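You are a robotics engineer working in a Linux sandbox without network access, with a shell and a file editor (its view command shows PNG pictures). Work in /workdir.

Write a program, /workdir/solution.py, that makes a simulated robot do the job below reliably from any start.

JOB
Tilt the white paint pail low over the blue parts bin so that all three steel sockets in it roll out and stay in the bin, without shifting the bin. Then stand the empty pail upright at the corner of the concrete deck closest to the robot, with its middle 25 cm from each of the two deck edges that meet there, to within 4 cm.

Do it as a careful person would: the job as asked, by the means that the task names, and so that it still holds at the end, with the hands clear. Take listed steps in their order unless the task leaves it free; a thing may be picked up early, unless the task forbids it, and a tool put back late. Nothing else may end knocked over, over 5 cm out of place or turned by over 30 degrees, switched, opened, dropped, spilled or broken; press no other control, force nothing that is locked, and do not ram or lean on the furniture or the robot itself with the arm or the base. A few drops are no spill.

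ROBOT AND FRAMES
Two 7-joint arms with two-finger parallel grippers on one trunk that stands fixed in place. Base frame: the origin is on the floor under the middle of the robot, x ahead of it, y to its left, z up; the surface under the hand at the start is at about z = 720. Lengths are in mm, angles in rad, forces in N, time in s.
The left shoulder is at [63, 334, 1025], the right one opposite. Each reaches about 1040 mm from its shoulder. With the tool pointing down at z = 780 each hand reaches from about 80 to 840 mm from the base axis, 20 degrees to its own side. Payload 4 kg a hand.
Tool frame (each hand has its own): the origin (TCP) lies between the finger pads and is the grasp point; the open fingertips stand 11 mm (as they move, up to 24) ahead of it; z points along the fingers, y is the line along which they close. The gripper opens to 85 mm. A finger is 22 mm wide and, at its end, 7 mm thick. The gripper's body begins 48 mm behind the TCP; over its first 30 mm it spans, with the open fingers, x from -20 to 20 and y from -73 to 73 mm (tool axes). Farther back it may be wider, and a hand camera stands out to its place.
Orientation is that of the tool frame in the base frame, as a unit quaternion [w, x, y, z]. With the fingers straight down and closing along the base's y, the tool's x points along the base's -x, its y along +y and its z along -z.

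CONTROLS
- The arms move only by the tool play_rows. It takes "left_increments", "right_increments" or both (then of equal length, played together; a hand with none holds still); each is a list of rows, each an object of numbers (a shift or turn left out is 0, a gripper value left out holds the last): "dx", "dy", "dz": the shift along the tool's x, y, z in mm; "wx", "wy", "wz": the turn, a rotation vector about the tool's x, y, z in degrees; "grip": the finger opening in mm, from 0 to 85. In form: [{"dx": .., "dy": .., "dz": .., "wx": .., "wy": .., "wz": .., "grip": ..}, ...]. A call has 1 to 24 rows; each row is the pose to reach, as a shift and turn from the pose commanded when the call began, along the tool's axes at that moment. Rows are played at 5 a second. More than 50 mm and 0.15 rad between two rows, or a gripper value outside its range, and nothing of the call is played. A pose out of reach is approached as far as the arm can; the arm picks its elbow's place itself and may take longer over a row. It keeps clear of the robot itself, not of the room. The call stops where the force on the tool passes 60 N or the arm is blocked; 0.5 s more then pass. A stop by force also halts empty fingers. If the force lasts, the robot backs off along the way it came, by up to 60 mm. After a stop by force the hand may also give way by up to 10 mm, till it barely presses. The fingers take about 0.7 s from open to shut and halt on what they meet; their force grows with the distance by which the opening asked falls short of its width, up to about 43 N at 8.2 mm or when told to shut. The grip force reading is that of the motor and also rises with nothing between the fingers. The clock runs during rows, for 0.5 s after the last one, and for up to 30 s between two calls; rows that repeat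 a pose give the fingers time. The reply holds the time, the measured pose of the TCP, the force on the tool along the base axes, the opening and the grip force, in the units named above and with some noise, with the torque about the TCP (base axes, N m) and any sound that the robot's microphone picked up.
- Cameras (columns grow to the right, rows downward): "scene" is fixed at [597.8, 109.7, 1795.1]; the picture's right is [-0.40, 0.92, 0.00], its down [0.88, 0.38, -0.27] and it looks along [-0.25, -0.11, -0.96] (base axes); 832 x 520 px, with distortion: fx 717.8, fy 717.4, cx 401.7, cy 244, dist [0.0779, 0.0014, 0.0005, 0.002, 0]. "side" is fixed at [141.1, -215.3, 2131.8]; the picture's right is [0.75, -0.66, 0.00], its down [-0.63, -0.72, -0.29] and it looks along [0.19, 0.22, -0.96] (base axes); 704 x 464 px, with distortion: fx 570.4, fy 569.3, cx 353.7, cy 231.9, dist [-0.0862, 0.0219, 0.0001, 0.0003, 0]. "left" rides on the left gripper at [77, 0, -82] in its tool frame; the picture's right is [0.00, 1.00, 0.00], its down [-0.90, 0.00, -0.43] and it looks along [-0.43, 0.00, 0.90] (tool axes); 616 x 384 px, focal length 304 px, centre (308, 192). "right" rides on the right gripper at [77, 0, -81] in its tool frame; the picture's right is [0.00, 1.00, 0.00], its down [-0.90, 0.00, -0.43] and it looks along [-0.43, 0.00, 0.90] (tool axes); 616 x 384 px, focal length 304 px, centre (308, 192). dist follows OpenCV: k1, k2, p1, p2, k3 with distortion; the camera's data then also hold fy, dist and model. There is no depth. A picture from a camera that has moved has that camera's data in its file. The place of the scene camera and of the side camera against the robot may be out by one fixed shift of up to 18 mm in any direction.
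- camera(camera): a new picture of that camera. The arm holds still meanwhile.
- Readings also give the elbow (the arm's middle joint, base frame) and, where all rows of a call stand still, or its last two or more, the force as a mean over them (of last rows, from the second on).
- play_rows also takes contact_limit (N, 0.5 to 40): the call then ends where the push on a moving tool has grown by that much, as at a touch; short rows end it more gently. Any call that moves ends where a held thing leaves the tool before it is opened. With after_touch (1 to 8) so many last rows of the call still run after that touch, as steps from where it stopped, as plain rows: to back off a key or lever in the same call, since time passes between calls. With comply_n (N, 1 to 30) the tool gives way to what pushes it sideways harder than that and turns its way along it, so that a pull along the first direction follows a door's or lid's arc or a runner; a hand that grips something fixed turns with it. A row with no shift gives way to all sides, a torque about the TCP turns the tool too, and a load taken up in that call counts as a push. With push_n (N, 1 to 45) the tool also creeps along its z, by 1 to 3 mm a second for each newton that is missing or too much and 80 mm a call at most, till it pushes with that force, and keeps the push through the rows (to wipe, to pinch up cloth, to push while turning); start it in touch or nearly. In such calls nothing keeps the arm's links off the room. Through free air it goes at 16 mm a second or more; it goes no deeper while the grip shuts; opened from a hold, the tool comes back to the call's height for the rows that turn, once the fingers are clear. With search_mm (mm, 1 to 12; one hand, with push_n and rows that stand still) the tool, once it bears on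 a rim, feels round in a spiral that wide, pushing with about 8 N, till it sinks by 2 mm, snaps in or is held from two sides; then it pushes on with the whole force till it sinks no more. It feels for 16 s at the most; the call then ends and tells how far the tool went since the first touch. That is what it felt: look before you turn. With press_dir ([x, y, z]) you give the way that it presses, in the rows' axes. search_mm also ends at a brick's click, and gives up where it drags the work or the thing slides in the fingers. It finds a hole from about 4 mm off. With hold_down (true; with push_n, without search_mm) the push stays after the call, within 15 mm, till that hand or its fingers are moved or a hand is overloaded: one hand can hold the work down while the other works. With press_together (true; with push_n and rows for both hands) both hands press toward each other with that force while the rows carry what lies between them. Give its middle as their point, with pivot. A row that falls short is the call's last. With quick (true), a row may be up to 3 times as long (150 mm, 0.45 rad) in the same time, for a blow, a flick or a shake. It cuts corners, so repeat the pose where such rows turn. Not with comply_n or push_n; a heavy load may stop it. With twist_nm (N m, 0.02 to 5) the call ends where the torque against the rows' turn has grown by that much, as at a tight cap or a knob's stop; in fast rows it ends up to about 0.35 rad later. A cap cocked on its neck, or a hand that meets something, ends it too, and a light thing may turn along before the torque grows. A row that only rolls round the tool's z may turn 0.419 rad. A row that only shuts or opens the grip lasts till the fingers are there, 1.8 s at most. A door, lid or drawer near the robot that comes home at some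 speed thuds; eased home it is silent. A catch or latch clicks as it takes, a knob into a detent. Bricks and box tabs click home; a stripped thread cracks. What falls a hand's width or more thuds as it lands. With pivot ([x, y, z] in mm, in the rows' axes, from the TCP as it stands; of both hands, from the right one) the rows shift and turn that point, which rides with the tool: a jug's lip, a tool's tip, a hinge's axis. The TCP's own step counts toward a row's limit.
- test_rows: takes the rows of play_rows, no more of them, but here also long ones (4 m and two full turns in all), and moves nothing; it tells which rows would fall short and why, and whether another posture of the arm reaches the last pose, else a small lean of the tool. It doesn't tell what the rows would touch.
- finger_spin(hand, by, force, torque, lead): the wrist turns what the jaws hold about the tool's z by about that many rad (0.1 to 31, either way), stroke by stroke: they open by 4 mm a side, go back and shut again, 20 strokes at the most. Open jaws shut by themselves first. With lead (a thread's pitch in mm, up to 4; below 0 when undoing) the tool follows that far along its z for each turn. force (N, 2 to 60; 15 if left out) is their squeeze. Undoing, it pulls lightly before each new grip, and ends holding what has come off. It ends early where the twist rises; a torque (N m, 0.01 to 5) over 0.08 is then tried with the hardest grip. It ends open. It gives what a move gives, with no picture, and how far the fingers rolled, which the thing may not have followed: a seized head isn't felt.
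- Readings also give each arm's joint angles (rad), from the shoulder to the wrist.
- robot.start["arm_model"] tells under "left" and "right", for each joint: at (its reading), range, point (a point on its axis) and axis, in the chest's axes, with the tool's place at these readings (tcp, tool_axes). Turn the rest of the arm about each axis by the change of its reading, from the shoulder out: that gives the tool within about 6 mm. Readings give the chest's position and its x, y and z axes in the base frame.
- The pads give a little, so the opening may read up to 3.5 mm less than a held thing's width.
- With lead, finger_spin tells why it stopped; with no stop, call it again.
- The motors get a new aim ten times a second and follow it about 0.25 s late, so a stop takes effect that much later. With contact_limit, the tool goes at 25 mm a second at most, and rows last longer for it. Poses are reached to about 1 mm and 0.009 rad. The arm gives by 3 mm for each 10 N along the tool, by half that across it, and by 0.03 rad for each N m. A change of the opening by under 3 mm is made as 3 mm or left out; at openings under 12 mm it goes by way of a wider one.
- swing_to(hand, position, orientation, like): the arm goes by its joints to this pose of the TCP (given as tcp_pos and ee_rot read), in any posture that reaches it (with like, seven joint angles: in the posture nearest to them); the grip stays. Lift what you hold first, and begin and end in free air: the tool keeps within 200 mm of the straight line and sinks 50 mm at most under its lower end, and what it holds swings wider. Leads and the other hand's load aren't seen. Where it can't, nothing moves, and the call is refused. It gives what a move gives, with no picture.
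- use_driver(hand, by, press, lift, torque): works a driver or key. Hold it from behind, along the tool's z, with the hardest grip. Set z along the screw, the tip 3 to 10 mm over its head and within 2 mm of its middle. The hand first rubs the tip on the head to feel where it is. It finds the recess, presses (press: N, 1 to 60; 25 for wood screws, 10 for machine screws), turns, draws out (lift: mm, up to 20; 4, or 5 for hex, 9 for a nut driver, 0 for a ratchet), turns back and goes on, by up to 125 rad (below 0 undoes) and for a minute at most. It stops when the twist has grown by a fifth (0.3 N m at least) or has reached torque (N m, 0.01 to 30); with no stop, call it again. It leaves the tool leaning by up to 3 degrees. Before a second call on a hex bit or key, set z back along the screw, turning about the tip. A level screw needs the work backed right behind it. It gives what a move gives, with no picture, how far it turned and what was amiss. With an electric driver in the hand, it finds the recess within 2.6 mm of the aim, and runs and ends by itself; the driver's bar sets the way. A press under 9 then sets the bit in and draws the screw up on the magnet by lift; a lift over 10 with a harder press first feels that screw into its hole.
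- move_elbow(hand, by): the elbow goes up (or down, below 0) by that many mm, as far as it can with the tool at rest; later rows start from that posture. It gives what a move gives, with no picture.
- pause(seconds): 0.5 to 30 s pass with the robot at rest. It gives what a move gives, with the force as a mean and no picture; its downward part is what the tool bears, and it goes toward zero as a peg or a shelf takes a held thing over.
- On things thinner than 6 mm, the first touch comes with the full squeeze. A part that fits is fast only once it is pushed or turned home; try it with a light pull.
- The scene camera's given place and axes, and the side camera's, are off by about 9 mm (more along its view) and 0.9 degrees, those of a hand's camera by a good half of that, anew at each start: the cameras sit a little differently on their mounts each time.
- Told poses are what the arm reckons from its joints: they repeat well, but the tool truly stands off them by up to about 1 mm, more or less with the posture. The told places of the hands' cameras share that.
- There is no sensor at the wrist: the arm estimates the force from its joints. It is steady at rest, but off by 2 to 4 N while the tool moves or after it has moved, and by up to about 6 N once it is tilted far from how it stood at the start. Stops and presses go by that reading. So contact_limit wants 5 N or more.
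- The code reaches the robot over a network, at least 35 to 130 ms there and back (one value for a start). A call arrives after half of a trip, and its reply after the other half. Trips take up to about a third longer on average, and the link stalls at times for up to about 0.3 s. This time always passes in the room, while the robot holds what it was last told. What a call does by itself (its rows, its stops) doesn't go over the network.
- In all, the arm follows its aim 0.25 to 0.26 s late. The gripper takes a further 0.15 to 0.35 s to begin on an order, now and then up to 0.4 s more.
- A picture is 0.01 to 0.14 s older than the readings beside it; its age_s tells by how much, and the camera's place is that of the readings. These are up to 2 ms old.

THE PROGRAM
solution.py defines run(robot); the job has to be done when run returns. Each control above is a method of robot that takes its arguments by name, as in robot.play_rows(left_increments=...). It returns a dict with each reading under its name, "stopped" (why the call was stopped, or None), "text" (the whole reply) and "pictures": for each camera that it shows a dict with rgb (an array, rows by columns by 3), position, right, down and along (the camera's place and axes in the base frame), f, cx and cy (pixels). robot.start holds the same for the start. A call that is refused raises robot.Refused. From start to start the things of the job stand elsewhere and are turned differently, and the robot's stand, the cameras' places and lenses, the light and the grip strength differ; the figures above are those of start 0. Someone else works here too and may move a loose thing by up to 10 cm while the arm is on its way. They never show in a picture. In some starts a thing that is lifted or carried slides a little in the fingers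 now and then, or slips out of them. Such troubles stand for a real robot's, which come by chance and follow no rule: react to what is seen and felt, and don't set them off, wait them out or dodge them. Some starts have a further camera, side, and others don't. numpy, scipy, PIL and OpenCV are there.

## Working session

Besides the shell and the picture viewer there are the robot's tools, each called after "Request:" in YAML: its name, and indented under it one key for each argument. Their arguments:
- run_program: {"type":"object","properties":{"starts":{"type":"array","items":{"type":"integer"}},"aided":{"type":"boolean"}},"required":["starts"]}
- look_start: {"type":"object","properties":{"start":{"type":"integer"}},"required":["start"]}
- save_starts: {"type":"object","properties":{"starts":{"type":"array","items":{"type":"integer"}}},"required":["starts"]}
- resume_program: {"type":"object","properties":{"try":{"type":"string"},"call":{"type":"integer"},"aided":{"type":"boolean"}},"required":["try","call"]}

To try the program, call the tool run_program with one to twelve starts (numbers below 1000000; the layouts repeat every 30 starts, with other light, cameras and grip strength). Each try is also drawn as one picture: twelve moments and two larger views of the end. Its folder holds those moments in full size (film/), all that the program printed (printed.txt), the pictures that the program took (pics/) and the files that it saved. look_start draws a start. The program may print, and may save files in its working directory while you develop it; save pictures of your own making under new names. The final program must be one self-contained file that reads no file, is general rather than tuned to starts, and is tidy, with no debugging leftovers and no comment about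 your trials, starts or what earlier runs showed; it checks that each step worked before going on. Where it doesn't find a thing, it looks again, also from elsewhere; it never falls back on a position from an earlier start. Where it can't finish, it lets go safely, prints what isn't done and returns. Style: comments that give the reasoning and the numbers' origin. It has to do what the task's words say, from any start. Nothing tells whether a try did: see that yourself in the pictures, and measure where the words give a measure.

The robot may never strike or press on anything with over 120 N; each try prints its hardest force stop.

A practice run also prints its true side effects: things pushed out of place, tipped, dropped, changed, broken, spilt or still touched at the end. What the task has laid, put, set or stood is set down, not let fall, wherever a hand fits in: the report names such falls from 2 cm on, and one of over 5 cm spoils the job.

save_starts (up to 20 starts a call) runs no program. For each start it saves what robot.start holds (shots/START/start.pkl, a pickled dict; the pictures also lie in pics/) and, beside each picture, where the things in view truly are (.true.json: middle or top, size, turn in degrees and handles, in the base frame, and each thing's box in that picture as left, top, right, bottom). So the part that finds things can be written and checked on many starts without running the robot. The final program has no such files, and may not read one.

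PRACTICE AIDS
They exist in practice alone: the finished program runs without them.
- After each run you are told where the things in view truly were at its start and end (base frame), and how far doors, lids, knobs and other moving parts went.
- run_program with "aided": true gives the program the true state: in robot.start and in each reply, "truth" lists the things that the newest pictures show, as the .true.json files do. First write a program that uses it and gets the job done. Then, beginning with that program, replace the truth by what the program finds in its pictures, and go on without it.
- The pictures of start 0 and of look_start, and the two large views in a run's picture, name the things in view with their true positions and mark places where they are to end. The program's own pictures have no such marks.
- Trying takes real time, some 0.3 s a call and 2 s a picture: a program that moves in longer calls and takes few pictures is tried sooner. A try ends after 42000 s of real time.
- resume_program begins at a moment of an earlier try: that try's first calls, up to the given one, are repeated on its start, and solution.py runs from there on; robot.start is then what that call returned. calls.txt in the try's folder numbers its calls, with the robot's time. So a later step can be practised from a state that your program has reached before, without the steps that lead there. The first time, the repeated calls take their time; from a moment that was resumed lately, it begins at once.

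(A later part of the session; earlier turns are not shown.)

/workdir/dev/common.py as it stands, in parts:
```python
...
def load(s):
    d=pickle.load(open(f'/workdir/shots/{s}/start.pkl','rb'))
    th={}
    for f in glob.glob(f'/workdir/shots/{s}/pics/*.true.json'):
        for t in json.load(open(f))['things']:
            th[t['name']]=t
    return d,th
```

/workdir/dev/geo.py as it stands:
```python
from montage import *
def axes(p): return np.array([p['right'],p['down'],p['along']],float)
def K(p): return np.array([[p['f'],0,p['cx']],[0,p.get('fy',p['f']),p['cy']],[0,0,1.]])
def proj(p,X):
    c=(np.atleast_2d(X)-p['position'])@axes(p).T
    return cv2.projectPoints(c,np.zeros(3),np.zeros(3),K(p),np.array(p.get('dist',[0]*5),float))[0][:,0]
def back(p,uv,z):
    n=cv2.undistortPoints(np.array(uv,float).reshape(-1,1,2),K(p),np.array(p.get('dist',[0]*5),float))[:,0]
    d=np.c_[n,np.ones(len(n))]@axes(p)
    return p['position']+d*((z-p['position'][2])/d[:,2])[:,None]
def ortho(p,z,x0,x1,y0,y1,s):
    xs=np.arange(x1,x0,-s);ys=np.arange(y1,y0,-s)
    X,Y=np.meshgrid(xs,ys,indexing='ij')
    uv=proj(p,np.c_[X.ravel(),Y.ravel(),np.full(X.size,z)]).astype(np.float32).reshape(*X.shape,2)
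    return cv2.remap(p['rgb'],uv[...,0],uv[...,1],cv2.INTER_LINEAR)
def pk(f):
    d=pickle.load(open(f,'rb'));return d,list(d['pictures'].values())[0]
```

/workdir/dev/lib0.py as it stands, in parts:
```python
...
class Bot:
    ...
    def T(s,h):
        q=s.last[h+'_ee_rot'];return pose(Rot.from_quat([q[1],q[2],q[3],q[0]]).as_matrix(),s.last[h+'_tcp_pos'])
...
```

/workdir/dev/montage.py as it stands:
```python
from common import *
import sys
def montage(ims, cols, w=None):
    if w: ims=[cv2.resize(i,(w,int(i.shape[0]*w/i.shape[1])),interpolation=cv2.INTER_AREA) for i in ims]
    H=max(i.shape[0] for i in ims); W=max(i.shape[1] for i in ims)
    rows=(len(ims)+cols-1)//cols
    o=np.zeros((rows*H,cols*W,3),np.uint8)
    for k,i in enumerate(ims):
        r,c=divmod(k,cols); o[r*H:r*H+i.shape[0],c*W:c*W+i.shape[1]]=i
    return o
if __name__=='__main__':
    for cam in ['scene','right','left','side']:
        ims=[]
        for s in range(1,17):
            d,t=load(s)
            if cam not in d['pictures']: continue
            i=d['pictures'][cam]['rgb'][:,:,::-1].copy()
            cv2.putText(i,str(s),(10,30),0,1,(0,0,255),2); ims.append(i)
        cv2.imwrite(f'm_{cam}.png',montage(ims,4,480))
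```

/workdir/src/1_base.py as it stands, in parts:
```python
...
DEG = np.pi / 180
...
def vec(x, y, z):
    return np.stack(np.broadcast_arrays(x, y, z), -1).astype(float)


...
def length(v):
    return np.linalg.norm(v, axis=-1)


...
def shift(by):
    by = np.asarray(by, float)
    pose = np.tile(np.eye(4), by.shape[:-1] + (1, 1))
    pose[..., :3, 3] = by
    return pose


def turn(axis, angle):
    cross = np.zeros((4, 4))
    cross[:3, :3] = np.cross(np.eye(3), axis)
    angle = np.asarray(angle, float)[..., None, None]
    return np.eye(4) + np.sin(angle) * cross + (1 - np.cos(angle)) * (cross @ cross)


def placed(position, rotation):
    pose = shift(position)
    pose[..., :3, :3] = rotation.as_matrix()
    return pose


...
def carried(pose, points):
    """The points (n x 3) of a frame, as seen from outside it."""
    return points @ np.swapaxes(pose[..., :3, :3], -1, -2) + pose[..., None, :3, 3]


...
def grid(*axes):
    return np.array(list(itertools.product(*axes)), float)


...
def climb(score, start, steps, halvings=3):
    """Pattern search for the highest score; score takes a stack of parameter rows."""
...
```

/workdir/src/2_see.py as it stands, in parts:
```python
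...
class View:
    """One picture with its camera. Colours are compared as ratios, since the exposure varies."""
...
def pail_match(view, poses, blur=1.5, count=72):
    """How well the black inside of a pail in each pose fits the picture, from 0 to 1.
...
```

View /workdir/start0/pics/000_scene.png

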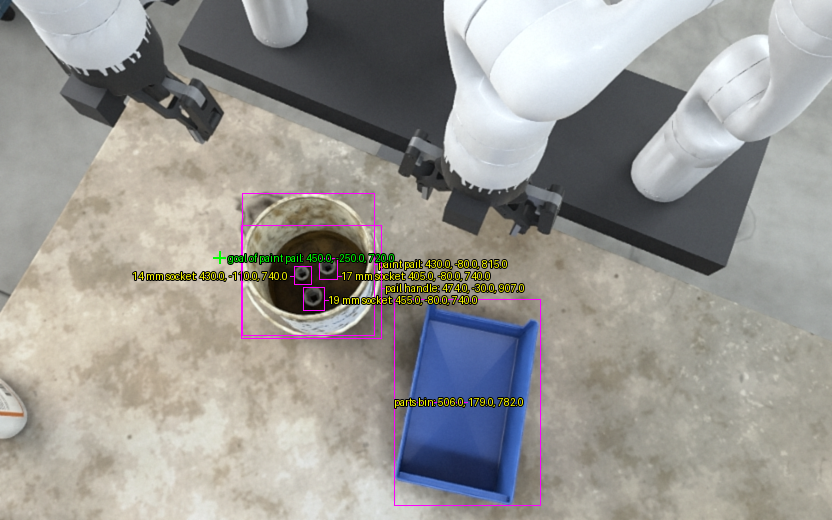

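View /workdir/dev/m_scene.png

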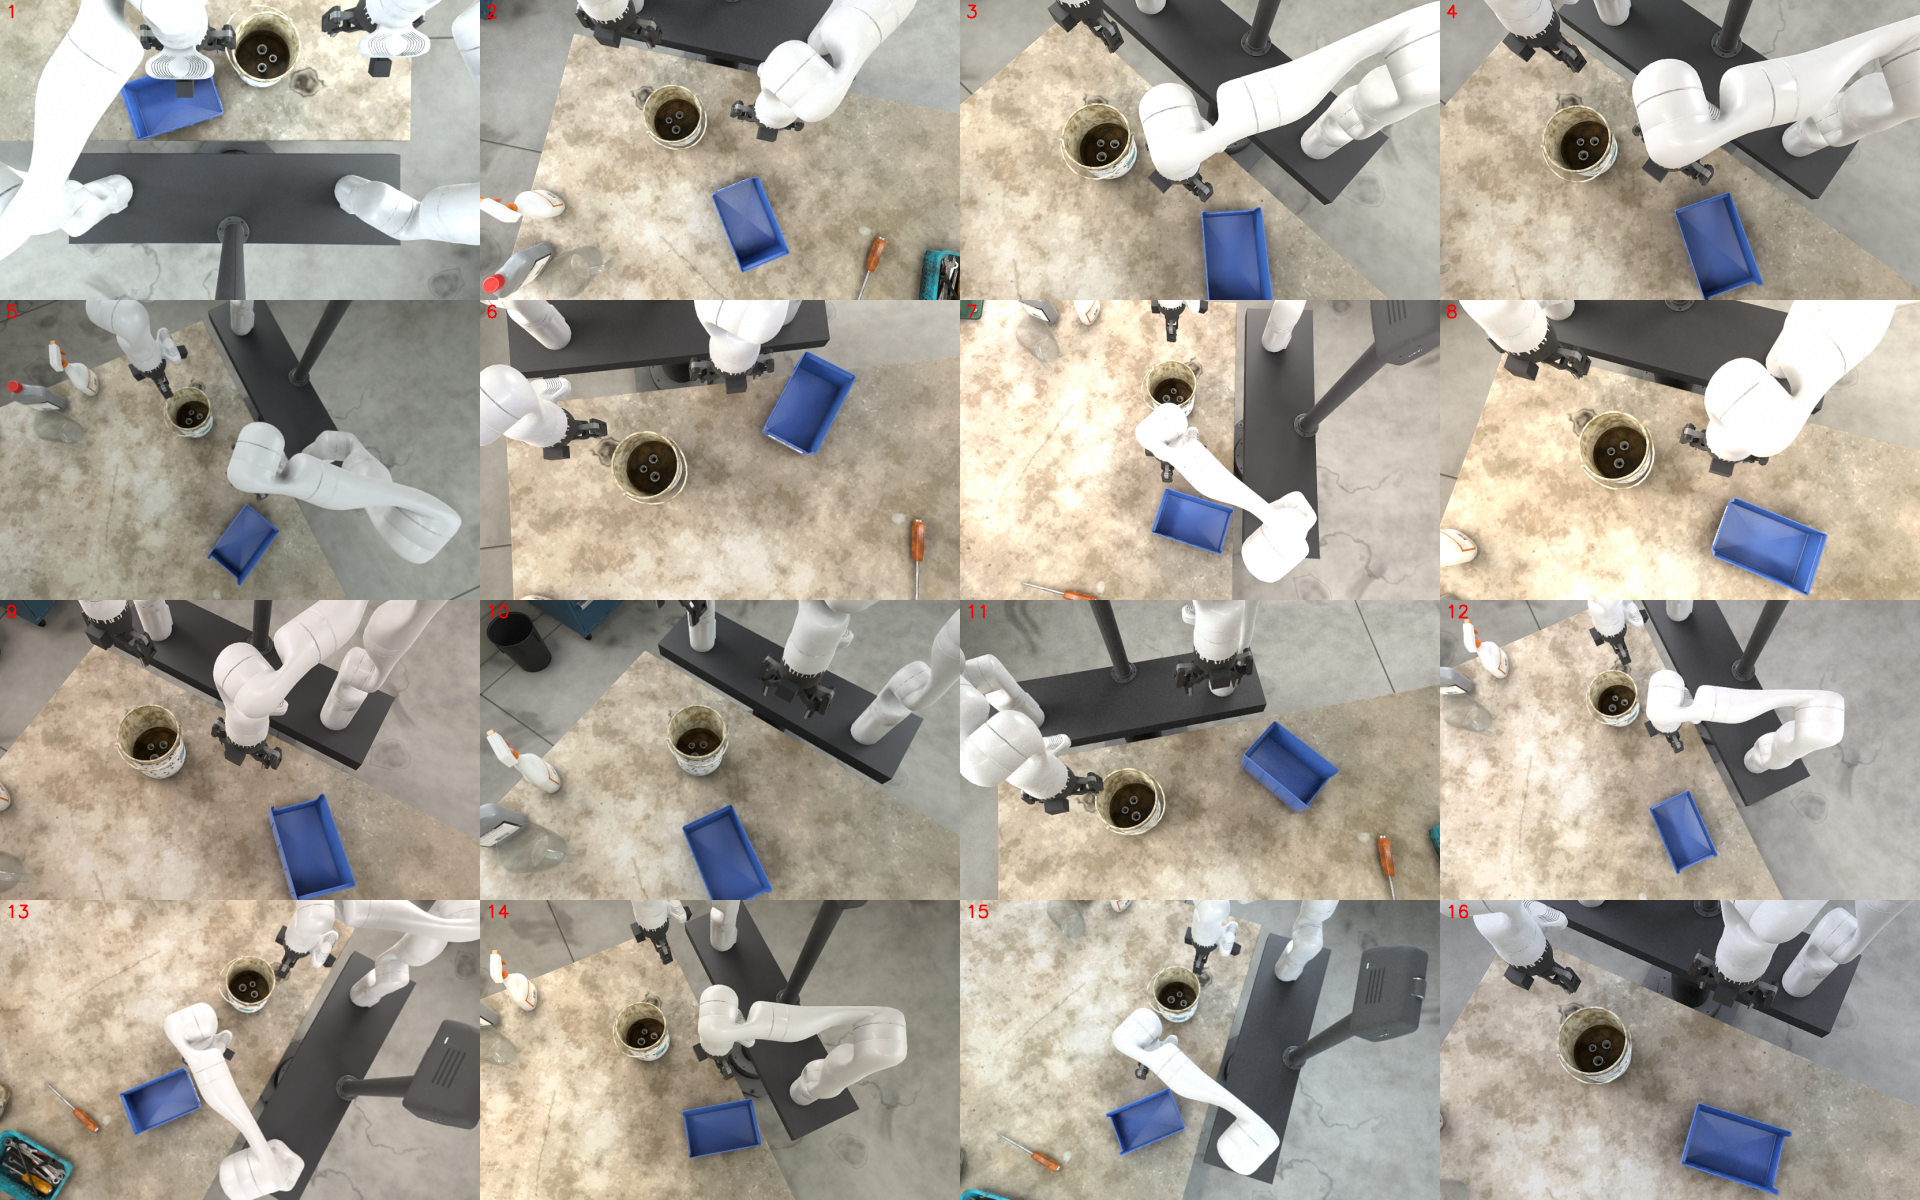

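```bash
cd /workdir && ls runs runs/004_start0 runs/006_start1; cat shots/0/pics/000_scene.true.json | head -120; python3 -c "
import pickle
d=pickle.load(open('shots/0/start.pkl','rb'))
print(d.keys()); print(d['arm_model']); print(d['text'] if 'text' in d else '')
print({k:(v if k!='rgb' else v.shape) for k,v in d['pictures']['right'].items()})"
```

```text
runs:
003_start0
004_start0
005_start17
005_start24
006_start1
006_start2
006_start3
006_start4
006_start5
006_start6
006_start7
006_start8

runs/004_start0:
10_scene.pkl
12_scene.pkl
14_scene.pkl
16_scene.pkl
18_scene.pkl
20_scene.pkl
8_scene.pkl
A-30_right.pkl
A-60_right.pkl
A-75_right.pkl
B30_right.pkl
B60_right.pkl
B75_right.pkl
binside_left.pkl
bintop_left.pkl
calls.txt
closed_right.pkl
film
film.png
lift_right.pkl
pailside_right.pkl
pailtop_right.pkl
pics
pre_right.pkl
printed.txt
solution.py

runs/006_start1:
back_right.pkl
c_right.pkl
calls.txt
end_right.pkl
film
film.png
k13_right.pkl
k19_right.pkl
k19_scene.pkl
k21_right.pkl
k23_right.pkl
k24_right.pkl
k25_right.pkl
k25_scene.pkl
k7_right.pkl
l_right.pkl
log.txt
pics
pre_right.pkl
pre_scene.pkl
printed.txt
solution.py
{"time_s": 0.0, "things": [{"name": "paint pail", "centre": [430.0, -80.0, 815.0], "size": [161.0, 157.0, 190.0], "yaw": -90.0, "tilt": 0, "foot_top_z": [720.0, 910.0], "box": [242, 193, 374, 335]}, {"name": "parts bin", "centre": [506.0, 179.0, 782.0], "size": [150.0, 235.0, 125.0], "yaw": -78.0, "tilt": 0, "foot_top_z": [720.0, 845.0], "handles": [[394.0, 155.0, 785.0]], "box": [394, 299, 540, 505]}, {"name": "14 mm socket", "centre": [430.0, -110.0, 740.0], "size": [21.0, 21.0, 32.0], "yaw": -90.0, "tilt": 0, "foot_top_z": [724.0, 756.0], "box": [294, 266, 311, 284]}, {"name": "17 mm socket", "centre": [405.0, -80.0, 740.0], "size": [25.0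, 25.0, 32.0], "yaw": -90.0, "tilt": 0, "foot_top_z": [724.0, 756.0], "box": [319, 258, 337, 279]}, {"name": "19 mm socket", "centre": [455.0, -80.0, 740.0], "size": [28.0, 28.0, 32.0], "yaw": -90.0, "tilt": 0, "foot_top_z": [724.0, 756.0], "box": [303, 287, 324, 310]}, {"name": "deck end", "top": [410.0, -230.0, 720.0], "size": [200.0, 280.0], "yaw": -90.0}, {"name": "pail handle", "centre": [474.0, -30.0, 907.0], "handles": [[501.0, 1.0, 914.0]], "moves": "turns", "axis": [0.75, -0.66, 0.0], "pivot": [430.0, -80.0, 896.0], "now": -0.0, "shut_open": [0.0, 160.0], "box": [241, 225, 381, 338]}]}dict_keys(['stopped', 'text', 'time', 'left_tcp_pos', 'left_ee_rot', 'left_wrist_force', 'left_torque', 'left_gripper_width', 'left_finger_force', 'left_joint angles', 'left_elbow', 'right_tcp_pos', 'right_ee_rot', 'right_wrist_force', 'right_torque', 'right_gripper_width', 'right_finger_force', 'right_joint angles', 'right_elbow', 'chest position', 'chest axes', 'pictures', 'arm_model'])
{'left': {'at': [0.64752, 0.1672, -0.00733, 1.37637, 0.00192, 1.5968, 2.48657], 'range': [[-3.05433, 3.05433], [-2.19911, 2.19911], [-3.05433, 3.05433], [0.03491, 2.53073], [-3.05433, 3.05433], [-2.04204, 2.04204], [-3.05433, 3.05433]], 'point': [[60.0, 330.0, -128.4], [63.2, 334.3, 0.0], [95.0, 318.2, 207.4], [119.1, 292.1, 414.9], [280.5, 160.1, 420.6], [364.4, 95.5, 423.4], [364.5, 95.3, 256.0]], 'axis': [[0.0, 0.0, -1.0], [0.6032, 0.7976, 0.0], [0.1328, -0.1004, 0.986], [0.6089, 0.7932, -0.0012], [0.7929, -0.6087, 0.0272], [0.6089, 0.7932, 0.0006], [0.0013, -0.0002, -1.0]], 'slides': [False, False, False, False, False, False, False], 'tcp': [364.7, 95.3, 113.9], 'tool_axes': [[-1.0, -0.0003, -0.0013], [-0.0003, 1.0, -0.0002], [0.0013, -0.0002, -1.0]]}, 'right': {'at': [-0.48712, 0.22375, -1.0259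, 1.3734, 0.19164, 1.64654, 2.62969], 'range': [[-3.05433, 3.05433], [-2.19911, 2.19911], [-3.05433, 3.05433], [0.03491, 2.53073], [-3.05433, 3.05433], [-2.04204, 2.04204], [-3.05433, 3.05433]], 'point': [[60.0, -330.0, -128.4], [57.5, -334.8, 0.0], [95.8, -362.2, 205.1], [133.9, -378.7, 411.5], [311.8, -271.4, 429.1], [403.8, -219.5, 437.4], [404.1, -219.2, 269.9]], 'axis': [[0.0, 0.0, 1.0], [0.4681, 0.8837, 0.0], [-0.1961, 0.1039, -0.9751], [-0.4941, 0.8484, 0.1897], [-0.869, -0.4886, -0.0785], [-0.4901, 0.8717, -0.0002], [-0.0025, -0.0012, 1.0]], 'slides': [False, False, False, False, False, False, False], 'tcp': [404.5, -219.0, 127.9], 'tool_axes': [[-1.0, -0.0002, -0.0025], [-0.0002, 1.0, 0.0012], [0.0025, 0.0012, -1.0]]}}
time: 0.0
left_tcp_pos: [364.7, 95.3, 1138.7]
left_ee_rot: [0.001, 0.0, 1.0, 0.0]
left_wrist_force: [0.0, 0.0, 0.0]
left_torque: [0.0, 0.0, 0.0]
left_gripper_width: 85.3
left_finger_force: 0.0
left_joint angles: [0.648, 0.168, -0.007, 1.377, 0.002, 1.597, 2.487]
left_elbow: [119.0, 292.0, 1440.1]
right_tcp_pos: [404.3, -219.1, 1152.7]
right_ee_rot: [0.001, 0.0, 1.0, 0.001]
right_wrist_force: [0.0, 0.0, 0.0]
right_torque: [0.0, 0.0, 0.0]
right_gripper_width: 85.3
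right_finger_force: 0.0
right_joint angles: [-0.487, 0.223, -1.026, 1.374, 0.192, 1.646, 2.63]
right_elbow: [133.9, -379.0, 1436.0]
chest position: [-0.1, -0.0, 1024.7]
chest axes: [[1.0, -0.0002, 0.0], [0.0002, 1.0, 0.0], [0.0, 0.0, 1.0]]
{'position': array([ 327.1, -219.2, 1234.2]), 'right': array([3.0e-04, 1.0e+00, 3.1e-03]), 'down': array([ 0.9019, -0.0016,  0.4319]), 'along': array([ 0.4319,  0.0027, -0.9019]), 'f': 304.0, 'cx': 308.0, 'cy': 192.0, 'age_s': 0.045, 'rgb': (384, 616, 3)}
```

```bash
cd /workdir/dev && python3 -c "
from geo import *
fs=['../runs/004_start0/pailtop_right.pkl','../runs/004_start0/bintop_left.pkl','../runs/004_start0/pre_right.pkl']+[f'../runs/006_start1/{k}_right.pkl' for k in 'pre c l k13 k19 k23 k25 back end'.split()]
ims=[]
for f in fs:
    d,p=pk(f);i=p['rgb'][:,:,::-1].copy();cv2.putText(i,f.split('/')[-1],(10,25),0,.7,(0,0,255),2);ims.append(i);print(f,p['position'],p['along'])
cv2.imwrite('m.png',montage(ims,3))"
```

```text
../runs/004_start0/pailtop_right.pkl [ 430.   -79.4 1126.1] [ 2.e-04  7.e-04 -1.e+00]
../runs/004_start0/bintop_left.pkl [ 506.2  179.7 1105.7] [-0.0035  0.0011 -1.    ]
../runs/004_start0/pre_right.pkl [ 322.9  -85.6 1050.9] [ 0.3306 -0.2819 -0.9007]
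../runs/006_start1/pre_right.pkl [ 370.7    9.4 1035.5] [-0.0873 -0.4195 -0.9035]
../runs/006_start1/c_right.pkl [369.9  10.3 966.7] [-0.076  -0.4225 -0.9032]
../runs/006_start1/l_right.pkl [ 372.2    9.2 1045.3] [-0.1003 -0.4216 -0.9012]
../runs/006_start1/k13_right.pkl [ 482.9   96.8 1163.7] [-0.0647  0.7164 -0.6947]
../runs/006_start1/k19_right.pkl [ 339.4  116.2 1084.5] [ 0.7992  0.5169 -0.3066]
../runs/006_start1/k23_right.pkl [ 257.4  104.9 1018.8] [0.8427 0.521  0.136 ]
../runs/006_start1/k25_right.pkl [231.  100.1 993.6] [0.7903 0.521  0.3228]
../runs/006_start1/back_right.pkl [ 371.3    9.  1045.9] [-0.089  -0.4215 -0.9024]
../runs/006_start1/end_right.pkl [ 370.3   10.4 1036.5] [-0.082  -0.4266 -0.9007]
```

View /workdir/dev/m.png

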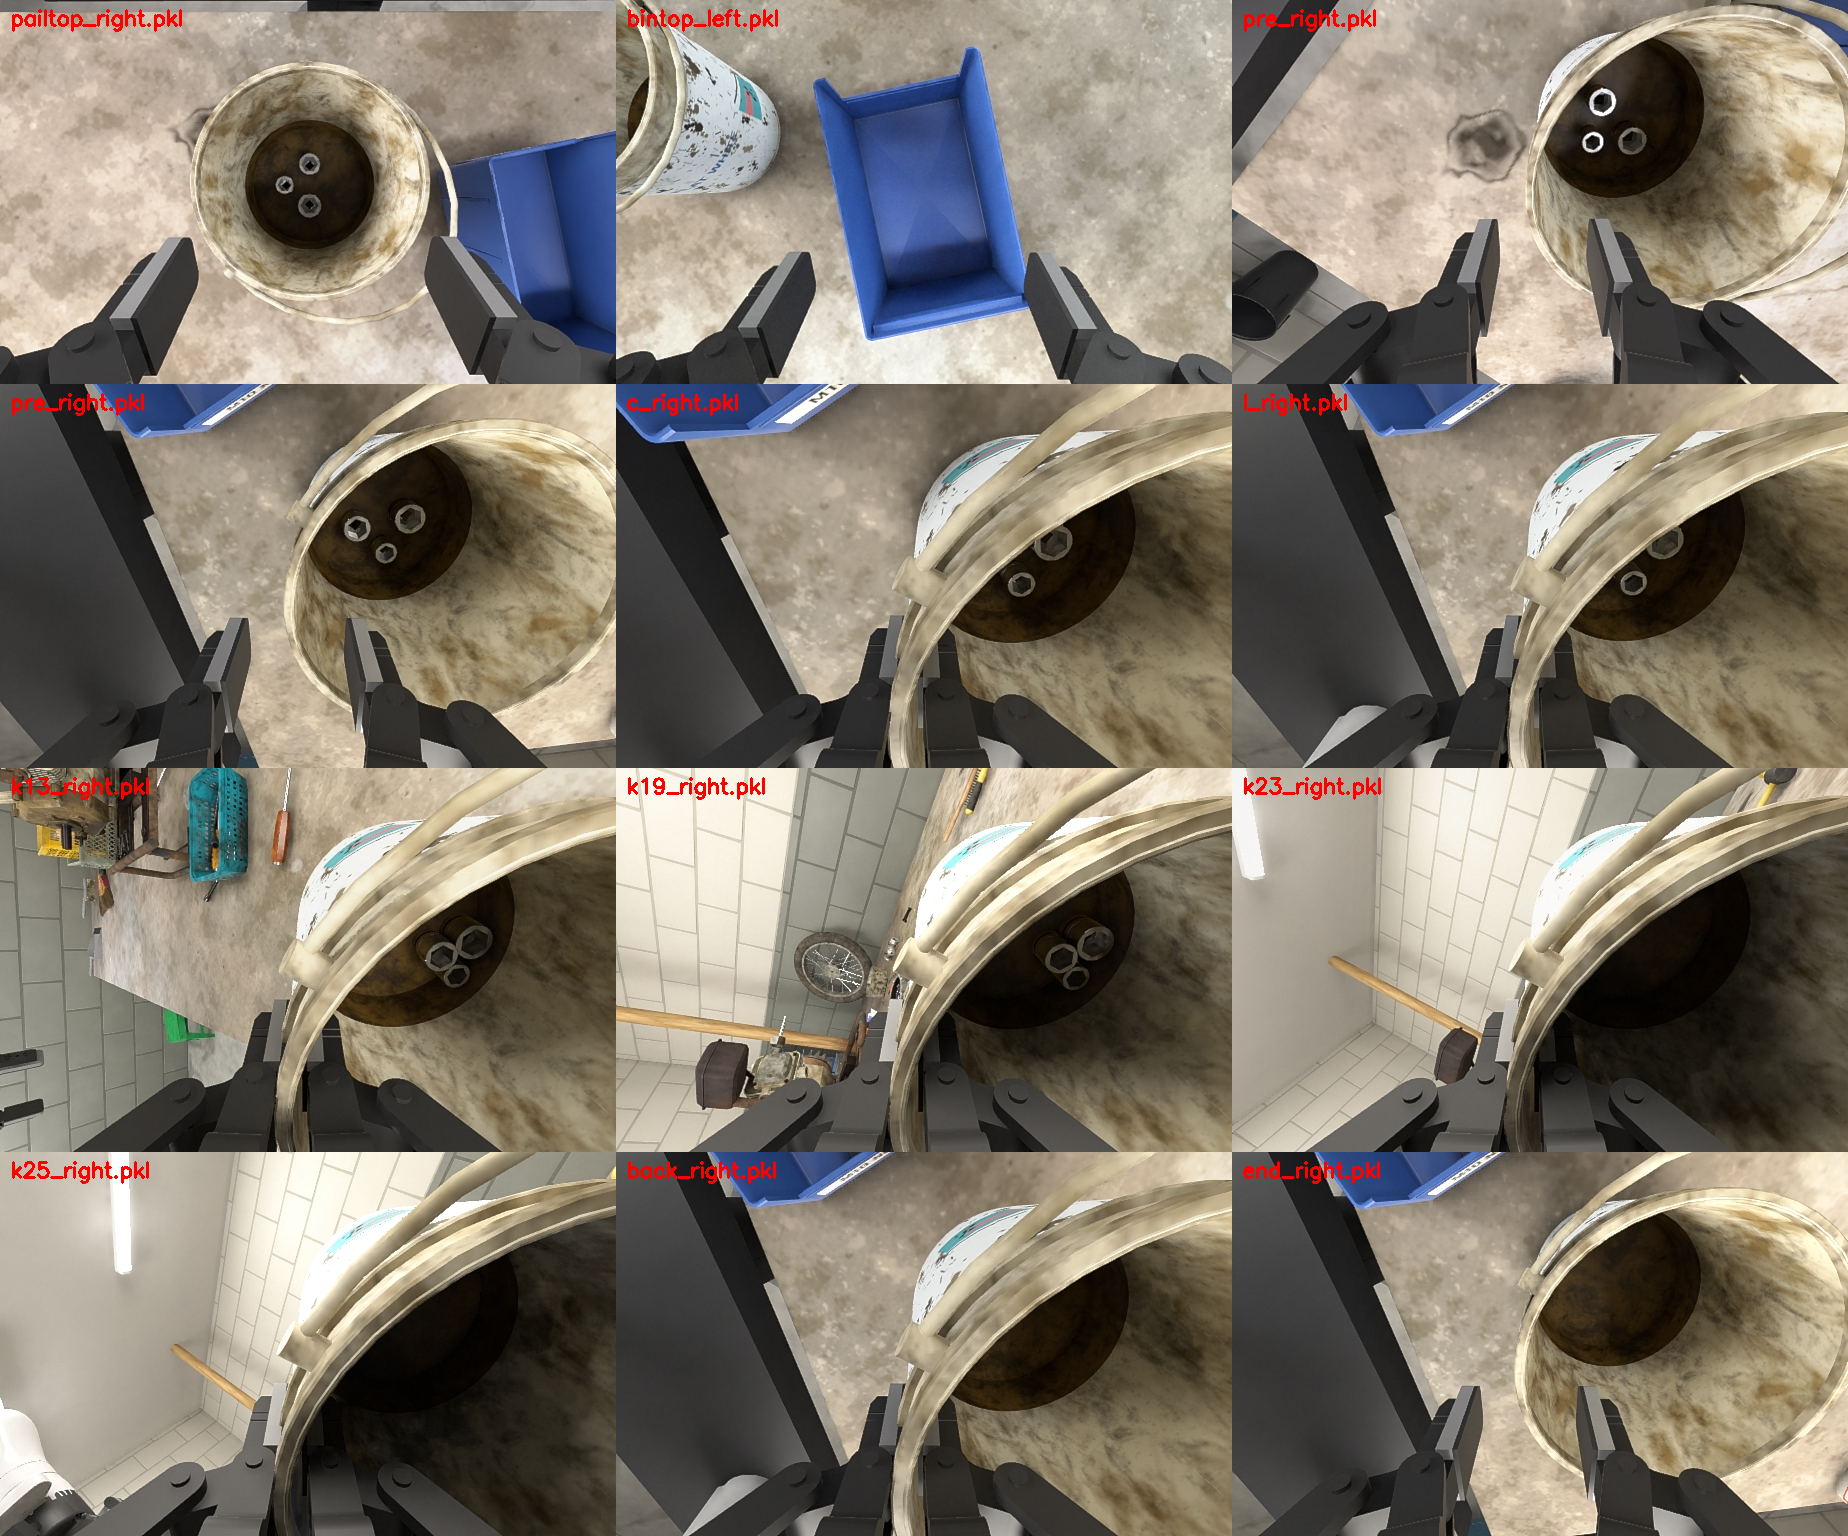

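```bash
cd /workdir/dev && cat ../runs/006_start4/log.txt | cut -c1-220; cat ../runs/006_start6/log.txt | cut -c1-200 | head -8; cat > t_hold.py <<'E'
from geo import *
import time,sys,glob,os
exec(open('../src/1_base.py').read()+open('../src/2_see.py').read())
def tool(d,h):
    w,x,y,z=d[h+'_ee_rot'];return placed(d[h+'_tcp_pos'],Rotation.from_quat([x,y,z,w]))
ims=[]
for s in range(1,9):
    h='right' if os.path.exists(f'../runs/006_start{s}/c_right.pkl') else 'left'
    prev=np.zeros(4);first=None
    for k in 'c l k7 k13 k19 k21 k23 k24 k25 back'.split():
        f=f'../runs/006_start{s}/{k}_{h}.pkl'
        if not os.path.exists(f):continue
        d,p=pk(f);v=View(p);T=tool(d,h);t={x['name']:x for x in d['truth']}
        if 'paint pail' not in t or 'pail handle' not in t: continue
        c=carried(np.linalg.inv(T),np.array([t['paint pail']['centre'],t['pail handle']['pivot']]))
        ax=(c[1]-c[0])/length(c[1]-c[0]);mouth=c[0]+95*ax
        if first is None: side=np.sign(c[0][1]);N=shift([0,side*76,-26])@turn(X,np.pi)
        def poses(r): return T@shift(vec(0,r[:,3],r[:,0]))@turn(Y,r[:,1])@turn(X,r[:,2])@N
        t0=time.time()
        g=grid(np.arange(-12,48,3),np.arange(-30,31,3)*DEG,[prev[2]],[prev[3]])
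        sc=pail_match(v,poses(g),6,144)
        b,m=climb(lambda r:pail_match(v,poses(r),3,144),g[np.argmax(sc)],(2,1.5*DEG,1*DEG,1))
        P=np.linalg.inv(T)@poses(b[None])[0]
        if first is None:first=b
        print(s,k,'fit',np.round(b/[1,DEG,DEG,1],1),f'{m:.2f}','mouth err',np.round(P[:3,3]-mouth),'true',np.round(mouth),'axis err',np.round((P[:3,2]-ax)/DEG,1),'true ax',np.round(ax[:2]/DEG),f'{time.time()-t0:.2f}')
E
python3 t_hold.py
```

```text
plan right [ -1. -60. 200.  60.   0.] 1.1335446540261649 [ 430. -130.] [434.0, 303.0, 782.0]
pre 13.4 w 40.0 0.1 F -0.6 P [430.0, -130.0, 815.0] tilt 0 inh [ -1.  75. 140.] B [434.0, 303.0, 782.0] e 1.1 dq 0.0 
every row is in reach
c 17.5 w 5.5 33.1 F 1.3 P [431.0, -131.0, 815.0] tilt 0 inh [-2. 76. 70.] B [434.0, 303.0, 782.0] e 0.2 dq 0.0 
l 19.4 w 4.0 30.9 F -5.2 P [426.0, -136.0, 887.0] tilt 3 inh [-6. 75. 75.] B [434.0, 303.0, 782.0] e 0.4 dq 0.0 
k7 22.4 w 4.0 30.1 F -3.7 P [390.0, 23.0, 986.0] tilt 21 inh [-6. 75. 74.] B [434.0, 303.0, 782.0] e 2.1 dq 0.0 
k13 25.4 w 3.5 31.0 F -4.1 P [364.0, 249.0, 989.0] tilt 51 inh [-6. 75. 75.] B [434.0, 303.0, 782.0] e 0.9 dq 0.1 
k19 28.4 w 3.5 30.3 F -5.7 P [361.0, 446.0, 958.0] tilt 80 inh [-6. 76. 73.] B [434.0, 303.0, 782.0] e 0.7 dq 0.1 
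k21 31.1 w 4.0 30.5 F -4.0 P [368.0, 429.0, 955.0] tilt 97 inh [-7. 76. 74.] B [434.0, 303.0, 782.0] e 0.5 dq 0.2 [[-92, -205, 185], [-98, -198, 205], [-114, -192, 186]]
['heard: thud, thud, thud']
k23 39.1 w 3.5 30.6 F -3.1 P [377.0, 412.0, 972.0] tilt 109 inh [-6. 76. 73.] B [437.0, 300.0, 782.0] e 1.4 dq 0.2 [[10, 42, 15], [82, -4, 17], [34, -5, 18]]
k24 43.1 w 3.5 30.8 F -3.8 P [382.0, 400.0, 978.0] tilt 115 inh [-6. 75. 74.] B [437.0, 300.0, 782.0] e 1.3 dq 0.2 [[10, 39, 15], [82, -4, 17], [34, -5, 18]]
k25 47.1 w 3.5 30.5 F -3.5 P [387.0, 391.0, 985.0] tilt 120 inh [-6. 75. 74.] B [437.0, 300.0, 782.0] e 1.2 dq 0.2 [[10, 39, 15], [82, -4, 17], [34, -5, 18]]
['heard: thud']
STOPPED stopped in row 8 (right hand): the held thing left the tool; the commanded pose is now the measured one
back 54.7 w 0.0 27.1 F -0.6 P [467.0, 30.0, 810.0] tilt 84 inh [104. 121. 243.] B [437.0, 300.0, 782.0] e 112.6 dq 0.4 
end 62.5 w 40.0 0.1 F -0.5 P [365.0, -37.0, 798.0] tilt 89 inh [ 78.  -6. 156.] B [437.0, 300.0, 782.0] e 0.8 dq 0.1 
plan right [  1. -30. 135. 140.   0.] 0.925691529902876 [480. -80.] [358.0, 358.0, 782.0]
pre 19.6 w 40.3 0.1 F -0.7 P [480.0, -80.0, 815.0] tilt 0 inh [ -1. -76. 139.] B [358.0, 358.0, 782.0] e 0.5 dq 0.1 
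every row is in reach
c 23.9 w 4.3 32.6 F 1.2 P [481.0, -82.0, 815.0] tilt 0 inh [  4. -76.  70.] B [358.0, 358.0, 782.0] e 0.7 dq 0.1 
l 25.9 w 3.2 30.2 F -6.0 P [476.0, -86.0, 853.0] tilt 5 inh [  4. -72. 110.] B [358.0, 358.0, 782.0] e 0.8 dq 0.1 
k7 29.1 w 3.2 30.5 F -5.9 P [404.0, 83.0, 954.0] tilt 22 inh [  3. -74. 109.] B [358.0, 358.0, 782.0] e 1.8 dq 0.1 
k13 32.5 w 2.9 30.1 F -4.3 P [338.0, 321.0, 964.0] tilt 48 inh [ 11. -75. 107.] B [358.0, 358.0, 782.0] e 1.8 dq 0.1 
k19 36.4 w 3.2 30.1 F -4.9 P [303.0, 528.0, 946.0] tilt 76 inh [ 14. -78. 105.] B [358.0, 358.0, 782.0] e 1.9 dq 0.1 
1 c fit [-1.2  0.   0.8 -5.6] 0.95 mouth err [ 0. -6. -2.] true [ -0.  77. -25.] axis err [-0.1  0.1  0. ] true ax [0. 1.] 0.08
1 l fit [ 8.5  2.2  1.5 -0.5] 0.63 mouth err [ 0. -2.  7.] true [ -1.  78. -23.] axis err [-2.1 -0.2  0. ] true ax [-0.  2.] 0.07
1 k7 fit [ 7.2  2.8  2.1 -1.5] 0.63 mouth err [-0. -3.  7.] true [ -1.  79. -23.] axis err [-3.  -0.   0.1] true ax [0. 2.] 0.07
1 k13 fit [10.8  2.2  1.3 -0.4] 0.64 mouth err [-1. -2.  9.] true [ -0.  78. -23.] axis err [-3.  -0.2  0. ] true ax [1. 1.] 0.07
1 k19 fit [ 0.  -1.1  0.5 -5. ] 0.93 mouth err [ 1. -6. -1.] true [ -0.  77. -25.] axis err [-0.6  0.3 -0. ] true ax [2. 0.] 0.07
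1 k21 fit [ 0.8 -1.1  0.4 -4.8] 0.91 mouth err [ 2. -6.  1.] true [ -1.  77. -25.] axis err [ 0.3 -0.5 -0. ] true ax [1. 1.] 0.10
1 k23 fit [ 1.5 -1.5  0.9 -4.2] 0.89 mouth err [ 2. -5.  2.] true [ -1.  77. -25.] axis err [ 1.3 -0.   0. ] true ax [0. 1.] 0.07
1 k24 fit [ 1.8 -0.9  0.4 -4.8] 0.88 mouth err [ 1. -5.  0.] true [ -1.  77. -24.] axis err [ 0.4 -0.1  0. ] true ax [1. 1.] 0.09
1 k25 fit [ 1.2 -1.1  0.5 -5.2] 0.85 mouth err [ 1. -6.  1.] true [ -0.  77. -25.] axis err [-0.1 -0.3 -0. ] true ax [1. 1.] 0.11
1 back fit [10.2  1.5  1.4  0.4] 0.63 mouth err [-1. -2.  9.] true [  0.  79. -23.] axis err [-2.7 -0.9 -0. ] true ax [1. 2.] 0.06
2 c fit [ 3.  -0.2 -0.5  0.9] 0.95 mouth err [-3.  1.  3.] true [  4. -77. -25.] axis err [ 0.1  0.2 -0. ] true ax [ 0. -1.] 0.05
2 l fit [ 4.  -0.4 -2.  -0.5] 0.95 mouth err [-4.  0.  4.] true [  4. -77. -23.] axis err [-0.2 -0.3  0. ] true ax [ 1. -2.] 0.07
2 k7 fit [ 3.8 -0.4 -1.9 -0.6] 0.91 mouth err [-4.  0.  5.] true [  4. -77. -24.] axis err [-0.2 -0.3  0. ] true ax [ 1. -2.] 0.08
2 k13 fit [ 2.8 -0.4 -1.4 -0.2] 0.93 mouth err [-3.  0.  3.] true [  3. -77. -25.] axis err [0.5 0.  0. ] true ax [-0. -1.] 0.07
2 k19 fit [ 3.2 -0.8 -0.9 -0.2] 0.94 mouth err [-3. -0.  4.] true [  4. -77. -26.] axis err [ 0.5 -0.1  0. ] true ax [ 0. -1.] 0.06
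2 k21 fit [ 3.  -0.6 -0.6 -0.2] 0.94 mouth err [-4. -0.  3.] true [  4. -76. -25.] axis err [0.3 0.1 0. ] true ax [ 0. -1.] 0.08
2 k23 fit [ 2.2 -0.4 -0.9  0.4] 0.93 mouth err [-4.  1.  2.] true [  4. -77. -24.] axis err [-0.6  0.3 -0. ] true ax [ 1. -1.] 0.07
2 k24 fit [ 2.2 -0.6 -1.2  0.4] 0.92 mouth err [-3.  1.  3.] true [  3. -77. -25.] axis err [ 0.7  0.3 -0. ] true ax [-0. -2.] 0.07
2 k25 fit [ 2.  -0.4 -1.   0.6] 0.91 mouth err [-3.  1.  2.] true [  3. -77. -24.] axis err [-0.1  0.4 -0. ] true ax [ 0. -1.] 0.07
2 back fit [ 3.2 -0.4 -1.6  0. ] 0.95 mouth err [-3.  1.  4.] true [  3. -78. -24.] axis err [ 0.2  0.8 -0. ] true ax [ 0. -2.] 0.08
3 c fit [ 6.2 -0.8  1.4  2.1] 0.89 mouth err [-3.  3.  3.] true [  3. -77. -25.] axis err [0.7 2.  0. ] true ax [ 0. -1.] 0.07
3 l fit [33.2  6.  -2.8 -1. ] 0.28 mouth err [  0. -24. -42.] true [ -2. -54.  54.] axis err [-5.9 -3.3  0.4] true ax [-0.  1.] 0.06
3 k7 fit [44.5  5.2  2.4  0.2] 0.28 mouth err [ -15.  -30. -155.] true [ 12. -45. 170.] axis err [-12.1 -16.   -3.2] true ax [ 7. 18.] 0.08
4 c fit [ 3.5  0.  -0.5 -1.4] 0.93 mouth err [ 1. -3.  2.] true [ -1.  77. -25.] axis err [-0.2 -1.1 -0. ] true ax [0. 1.] 0.05
4 l fit [ 1.2  0.4  2.  -1. ] 0.94 mouth err [ 6. -3. -2.] true [ -6.  79. -20.] axis err [-0.4 -0.3 -0. ] true ax [0. 2.] 0.09
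4 k7 fit [-2.5  0.9  1.4 -4.2] 0.94 mouth err [ 6. -5. -6.] true [ -6.  77. -21.] axis err [-0.7  0.2  0. ] true ax [-0.  1.] 0.10
4 k13 fit [-1.2  0.6  1.4 -3.5] 0.95 mouth err [ 5. -4. -5.] true [ -5.  77. -20.] axis err [-0.8 -0.1 -0. ] true ax [0. 2.] 0.09
4 k19 fit [-0.5 -0.4  0.6 -2.8] 0.94 mouth err [ 6. -4. -4.] true [ -6.  77. -22.] axis err [ 0.4 -0.3 -0. ] true ax [-0.  1.] 0.10
4 k21 fit [-1.2 -0.4  0.8 -3. ] 0.95 mouth err [ 6. -4. -5.] true [ -6.  77. -21.] axis err [-0.2 -0.1 -0. ] true ax [1. 1.] 0.09
4 k23 fit [-0.2 -0.6  0.8 -2.9] 0.95 mouth err [ 6. -3. -4.] true [ -5.  77. -22.] axis err [ 0.1 -0.   0. ] true ax [0. 1.] 0.07
4 k24 fit [ 0.  -0.4  0.6 -3. ] 0.96 mouth err [ 5. -4. -4.] true [ -5.  77. -21.] axis err [-0.2 -0.4 -0. ] true ax [1. 1.] 0.10
4 k25 fit [ 0.  -0.6  0.9 -3.1] 0.94 mouth err [ 6. -3. -3.] true [ -5.  77. -21.] axis err [0.4 0.1 0. ] true ax [0. 1.] 0.11
4 back fit [-1.   0.  -0.8 -0.6] 0.18 mouth err [-161.   30. -272.] true [161.  45. 244.] axis err [-34.4  45.  -58. ] true ax [ 34. -46.] 0.06
5 c fit [ 8.8  3.7 -3.1 -3.8] 0.70 mouth err [-7. -6.  3.] true [  5.  77. -24.] axis err [-3.4 -3.8  0.2] true ax [-0.  1.] 0.11
5 l fit [ 5.2  3.6  0.  -0.1] 0.63 mouth err [-8. -2.  2.] true [  6.  78. -23.] axis err [-3.3 -2.2  0.1] true ax [-0.  2.] 0.07
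5 k7 fit [11.8  3.  -1.2  1.2] 0.62 mouth err [-9. -1.  8.] true [  7.  77. -23.] axis err [-3.4 -2.4  0.1] true ax [0. 1.] 0.07
5 k13 fit [10.5  3.2 -1.1  2.8] 0.63 mouth err [-8.  0.  7.] true [  6.  78. -23.] axis err [-3.2 -2.7  0.1] true ax [0. 2.] 0.08
5 k19 fit [ 3.   4.9 -1.   1. ] 0.61 mouth err [-8.  0.  1.] true [  6.  76. -25.] axis err [-4.6 -1.7  0.2] true ax [-0.  1.] 0.08
5 k21 fit [2.5 3.7 0.2 3.8] 0.61 mouth err [-8.  3.  2.] true [  6.  77. -25.] axis err [-3.5 -0.4  0.1] true ax [-0.  1.] 0.08
5 k23 fit [ 5.5  4.3 -1.8 -1.8] 0.58 mouth err [-9. -4.  2.] true [  7.  77. -25.] axis err [-4.3 -2.9  0.2] true ax [0. 1.] 0.09
5 k24 fit [ 8.2  4.7 -3.5 -5.5] 0.62 mouth err [-9. -8.  3.] true [  6.  77. -25.] axis err [-4.1 -4.3  0.3] true ax [-1.  1.] 0.10
5 k25 fit [12.5  3.6 -3.1 -1.9] 0.66 mouth err [-8. -4.  7.] true [  6.  77. -24.] axis err [-3.2 -4.2  0.2] true ax [-0.  1.] 0.10
5 back fit [14.8  2.2 -2.   0.4] 0.64 mouth err [-7. -2.  9.] true [  6.  78. -23.] axis err [-1.8 -3.7  0.1] true ax [-0.  2.] 0.08
6 c fit [ 1.   0.   0.  -2.4] 0.96 mouth err [-3. -2. -0.] true [  3. -77. -25.] axis err [ 0.1  0.6 -0. ] true ax [-0. -1.] 0.06
6 l fit [39.  -0.8 -2.2 -0.4] 0.90 mouth err [-5.  1.  1.] true [  5. -78.  15.] axis err [ 0.1  1.8 -0.1] true ax [ 1. -4.] 0.08
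6 k7 fit [40.5 -1.1 -1.9 -2.4] 0.93 mouth err [-4. -1.  3.] true [  4. -78.  14.] axis err [ 0.4  0.8 -0. ] true ax [ 1. -3.] 0.09
6 k13 fit [45.   3.9  0.8 -2.1] 0.88 mouth err [-7. -1.  5.] true [  5. -76.  13.] axis err [-0.5  1.5  0. ] true ax [-3. -1.] 0.08
6 k19 fit [25.   9.  -0.4 -1.9] 0.55 mouth err [ -9.  -2. -10.] true [  5. -76.  10.] axis err [-3.8 -1.7  0.5] true ax [-5.  1.] 0.09
6 k21 fit [42.5  3.   2.  -3.4] 0.51 mouth err [-7. -3. 11.] true [  5. -75.   3.] axis err [ 3.7 -3.7 -0.6] true ax [-7.  6.] 0.08
6 k23 fit [46.2  9.6 -1.5  1. ] 0.47 mouth err [-9. -2. 27.] true [  5. -74.  -5.] axis err [ -0.2 -13.6  -1.3] true ax [-9. 12.] 0.11
6 k24 fit [-12.8 -28.3  -1.4  -0.4] 0.17 mouth err [  2.  -1. -57.] true [ 10. -76.  23.] axis err [ 79.4   3.1 -27.2] true ax [-52.  -4.] 0.09
6 k25 fit [ -9.  -30.2   0.1  -0.9] 0.16 mouth err [  5.   1. -53.] true [  8. -77.  21.] axis err [ 81.1   4.1 -26.5] true ax [-52.  -4.] 0.07
6 back fit [29.8  4.7 -1.5 -1.4] 0.44 mouth err [ -9.  -3. -33.] true [  7. -75.  38.] axis err [16.8 13.3 -6.1] true ax [-21. -15.] 0.09
7 c fit [-2.8 -0.2  0.6  0.5] 0.93 mouth err [ 2. -0. -3.] true [ -2.  77. -25.] axis err [ 0.7 -0.1 -0. ] true ax [-1.  1.] 0.08
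7 l fit [-2.8  0.2  1.9  1.9] 0.93 mouth err [ 2. -0. -3.] true [ -2.  79. -23.] axis err [-0.1 -0.3 -0. ] true ax [-0.  2.] 0.08
7 k7 fit [-5.2  0.4  1.8 -0.9] 0.91 mouth err [ 2. -3. -5.] true [ -2.  79. -24.] axis err [-0.1 -0.1 -0. ] true ax [-0.  2.] 0.09
7 k13 fit [-4.8  0.2  1.9 -0.1] 0.92 mouth err [ 2. -3. -4.] true [ -2.  79. -24.] axis err [-0.4 -0.5 -0. ] true ax [0. 2.] 0.09
7 k19 fit [-5.8 -0.2  1.2 -0.5] 0.93 mouth err [ 3. -3. -5.] true [ -3.  79. -25.] axis err [-0.  -0.1 -0. ] true ax [0. 1.] 0.07
7 k21 fit [-5.2 -0.2  1.  -0.6] 0.94 mouth err [ 3. -2. -4.] true [ -3.  78. -26.] axis err [0.3 0.6 0. ] true ax [-0.  0.] 0.06
7 k23 fit [-5.2 -0.2  1.1 -1. ] 0.95 mouth err [ 3. -2. -4.] true [ -3.  78. -25.] axis err [0.5 0.7 0. ] true ax [-0.  0.] 0.05
7 k24 fit [-5.2  0.2  1.  -1.1] 0.95 mouth err [ 2. -3. -4.] true [ -2.  79. -26.] axis err [-0.8 -0.  -0. ] true ax [1. 1.] 0.05
7 k25 fit [-5.   0.   1.1 -1.1] 0.93 mouth err [ 2. -3. -4.] true [ -2.  79. -26.] axis err [-0.7 -0.3 -0. ] true ax [1. 1.] 0.07
7 back fit [-4.8 -0.4  2.   0.2] 0.95 mouth err [ 2. -1. -4.] true [ -2.  78. -24.] axis err [0.4 0.4 0. ] true ax [-0.  2.] 0.08
8 c fit [ 7.  -1.1 -0.8  0.9] 0.91 mouth err [-6. -0.  5.] true [  6.  77. -25.] axis err [ 0.1 -1.4  0. ] true ax [1. 1.] 0.08
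8 l fit [ 7.  -1.1  0.5 -0.4] 0.92 mouth err [-6. -1.  4.] true [  6.  77. -23.] axis err [ 0.6 -1.2 -0. ] true ax [1. 2.] 0.10
8 k7 fit [ 8.2 -1.1  0.   0. ] 0.91 mouth err [-6. -2.  6.] true [  6.  78. -23.] axis err [ 0.2 -2.1 -0. ] true ax [1. 2.] 0.10
8 k13 fit [10.  -1.3 -0.4  1.5] 0.85 mouth err [-6.  0.  8.] true [  6.  77. -25.] axis err [ 1.1 -1.4  0. ] true ax [0. 1.] 0.08
8 k19 fit [ 9.8 -0.2 -1.2 -0.8] 0.73 mouth err [-7. -1.  7.] true [  7.  76. -25.] axis err [ 0.2 -1.5  0. ] true ax [-0.  0.] 0.09
8 k21 fit [10.2 -0.4 -1.4  0.2] 0.82 mouth err [-7. -1.  7.] true [  7.  77. -25.] axis err [ 0.  -2.1  0. ] true ax [0. 1.] 0.09
8 k23 fit [10.5 -0.6 -1.1  0.9] 0.82 mouth err [-6. -1.  8.] true [  6.  77. -25.] axis err [ 1.2 -1.7  0. ] true ax [-1.  1.] 0.11
8 k24 fit [ 9.5 -0.2 -1.2 -0.4] 0.80 mouth err [-7. -2.  6.] true [  7.  77. -24.] axis err [ 0.2 -2.   0. ] true ax [-0.  1.] 0.08
8 k25 fit [ 9.  -0.2 -1.1 -0.2] 0.85 mouth err [-7. -1.  6.] true [  7.  77. -25.] axis err [ 0.3 -1.7  0. ] true ax [-0.  1.] 0.08
8 back fit [ 7.   0.2  0.4 -0.4] 0.93 mouth err [-6. -1.  4.] true [  6.  77. -23.] axis err [-0.1 -1.1 -0. ] true ax [-0.  2.] 0.11
```

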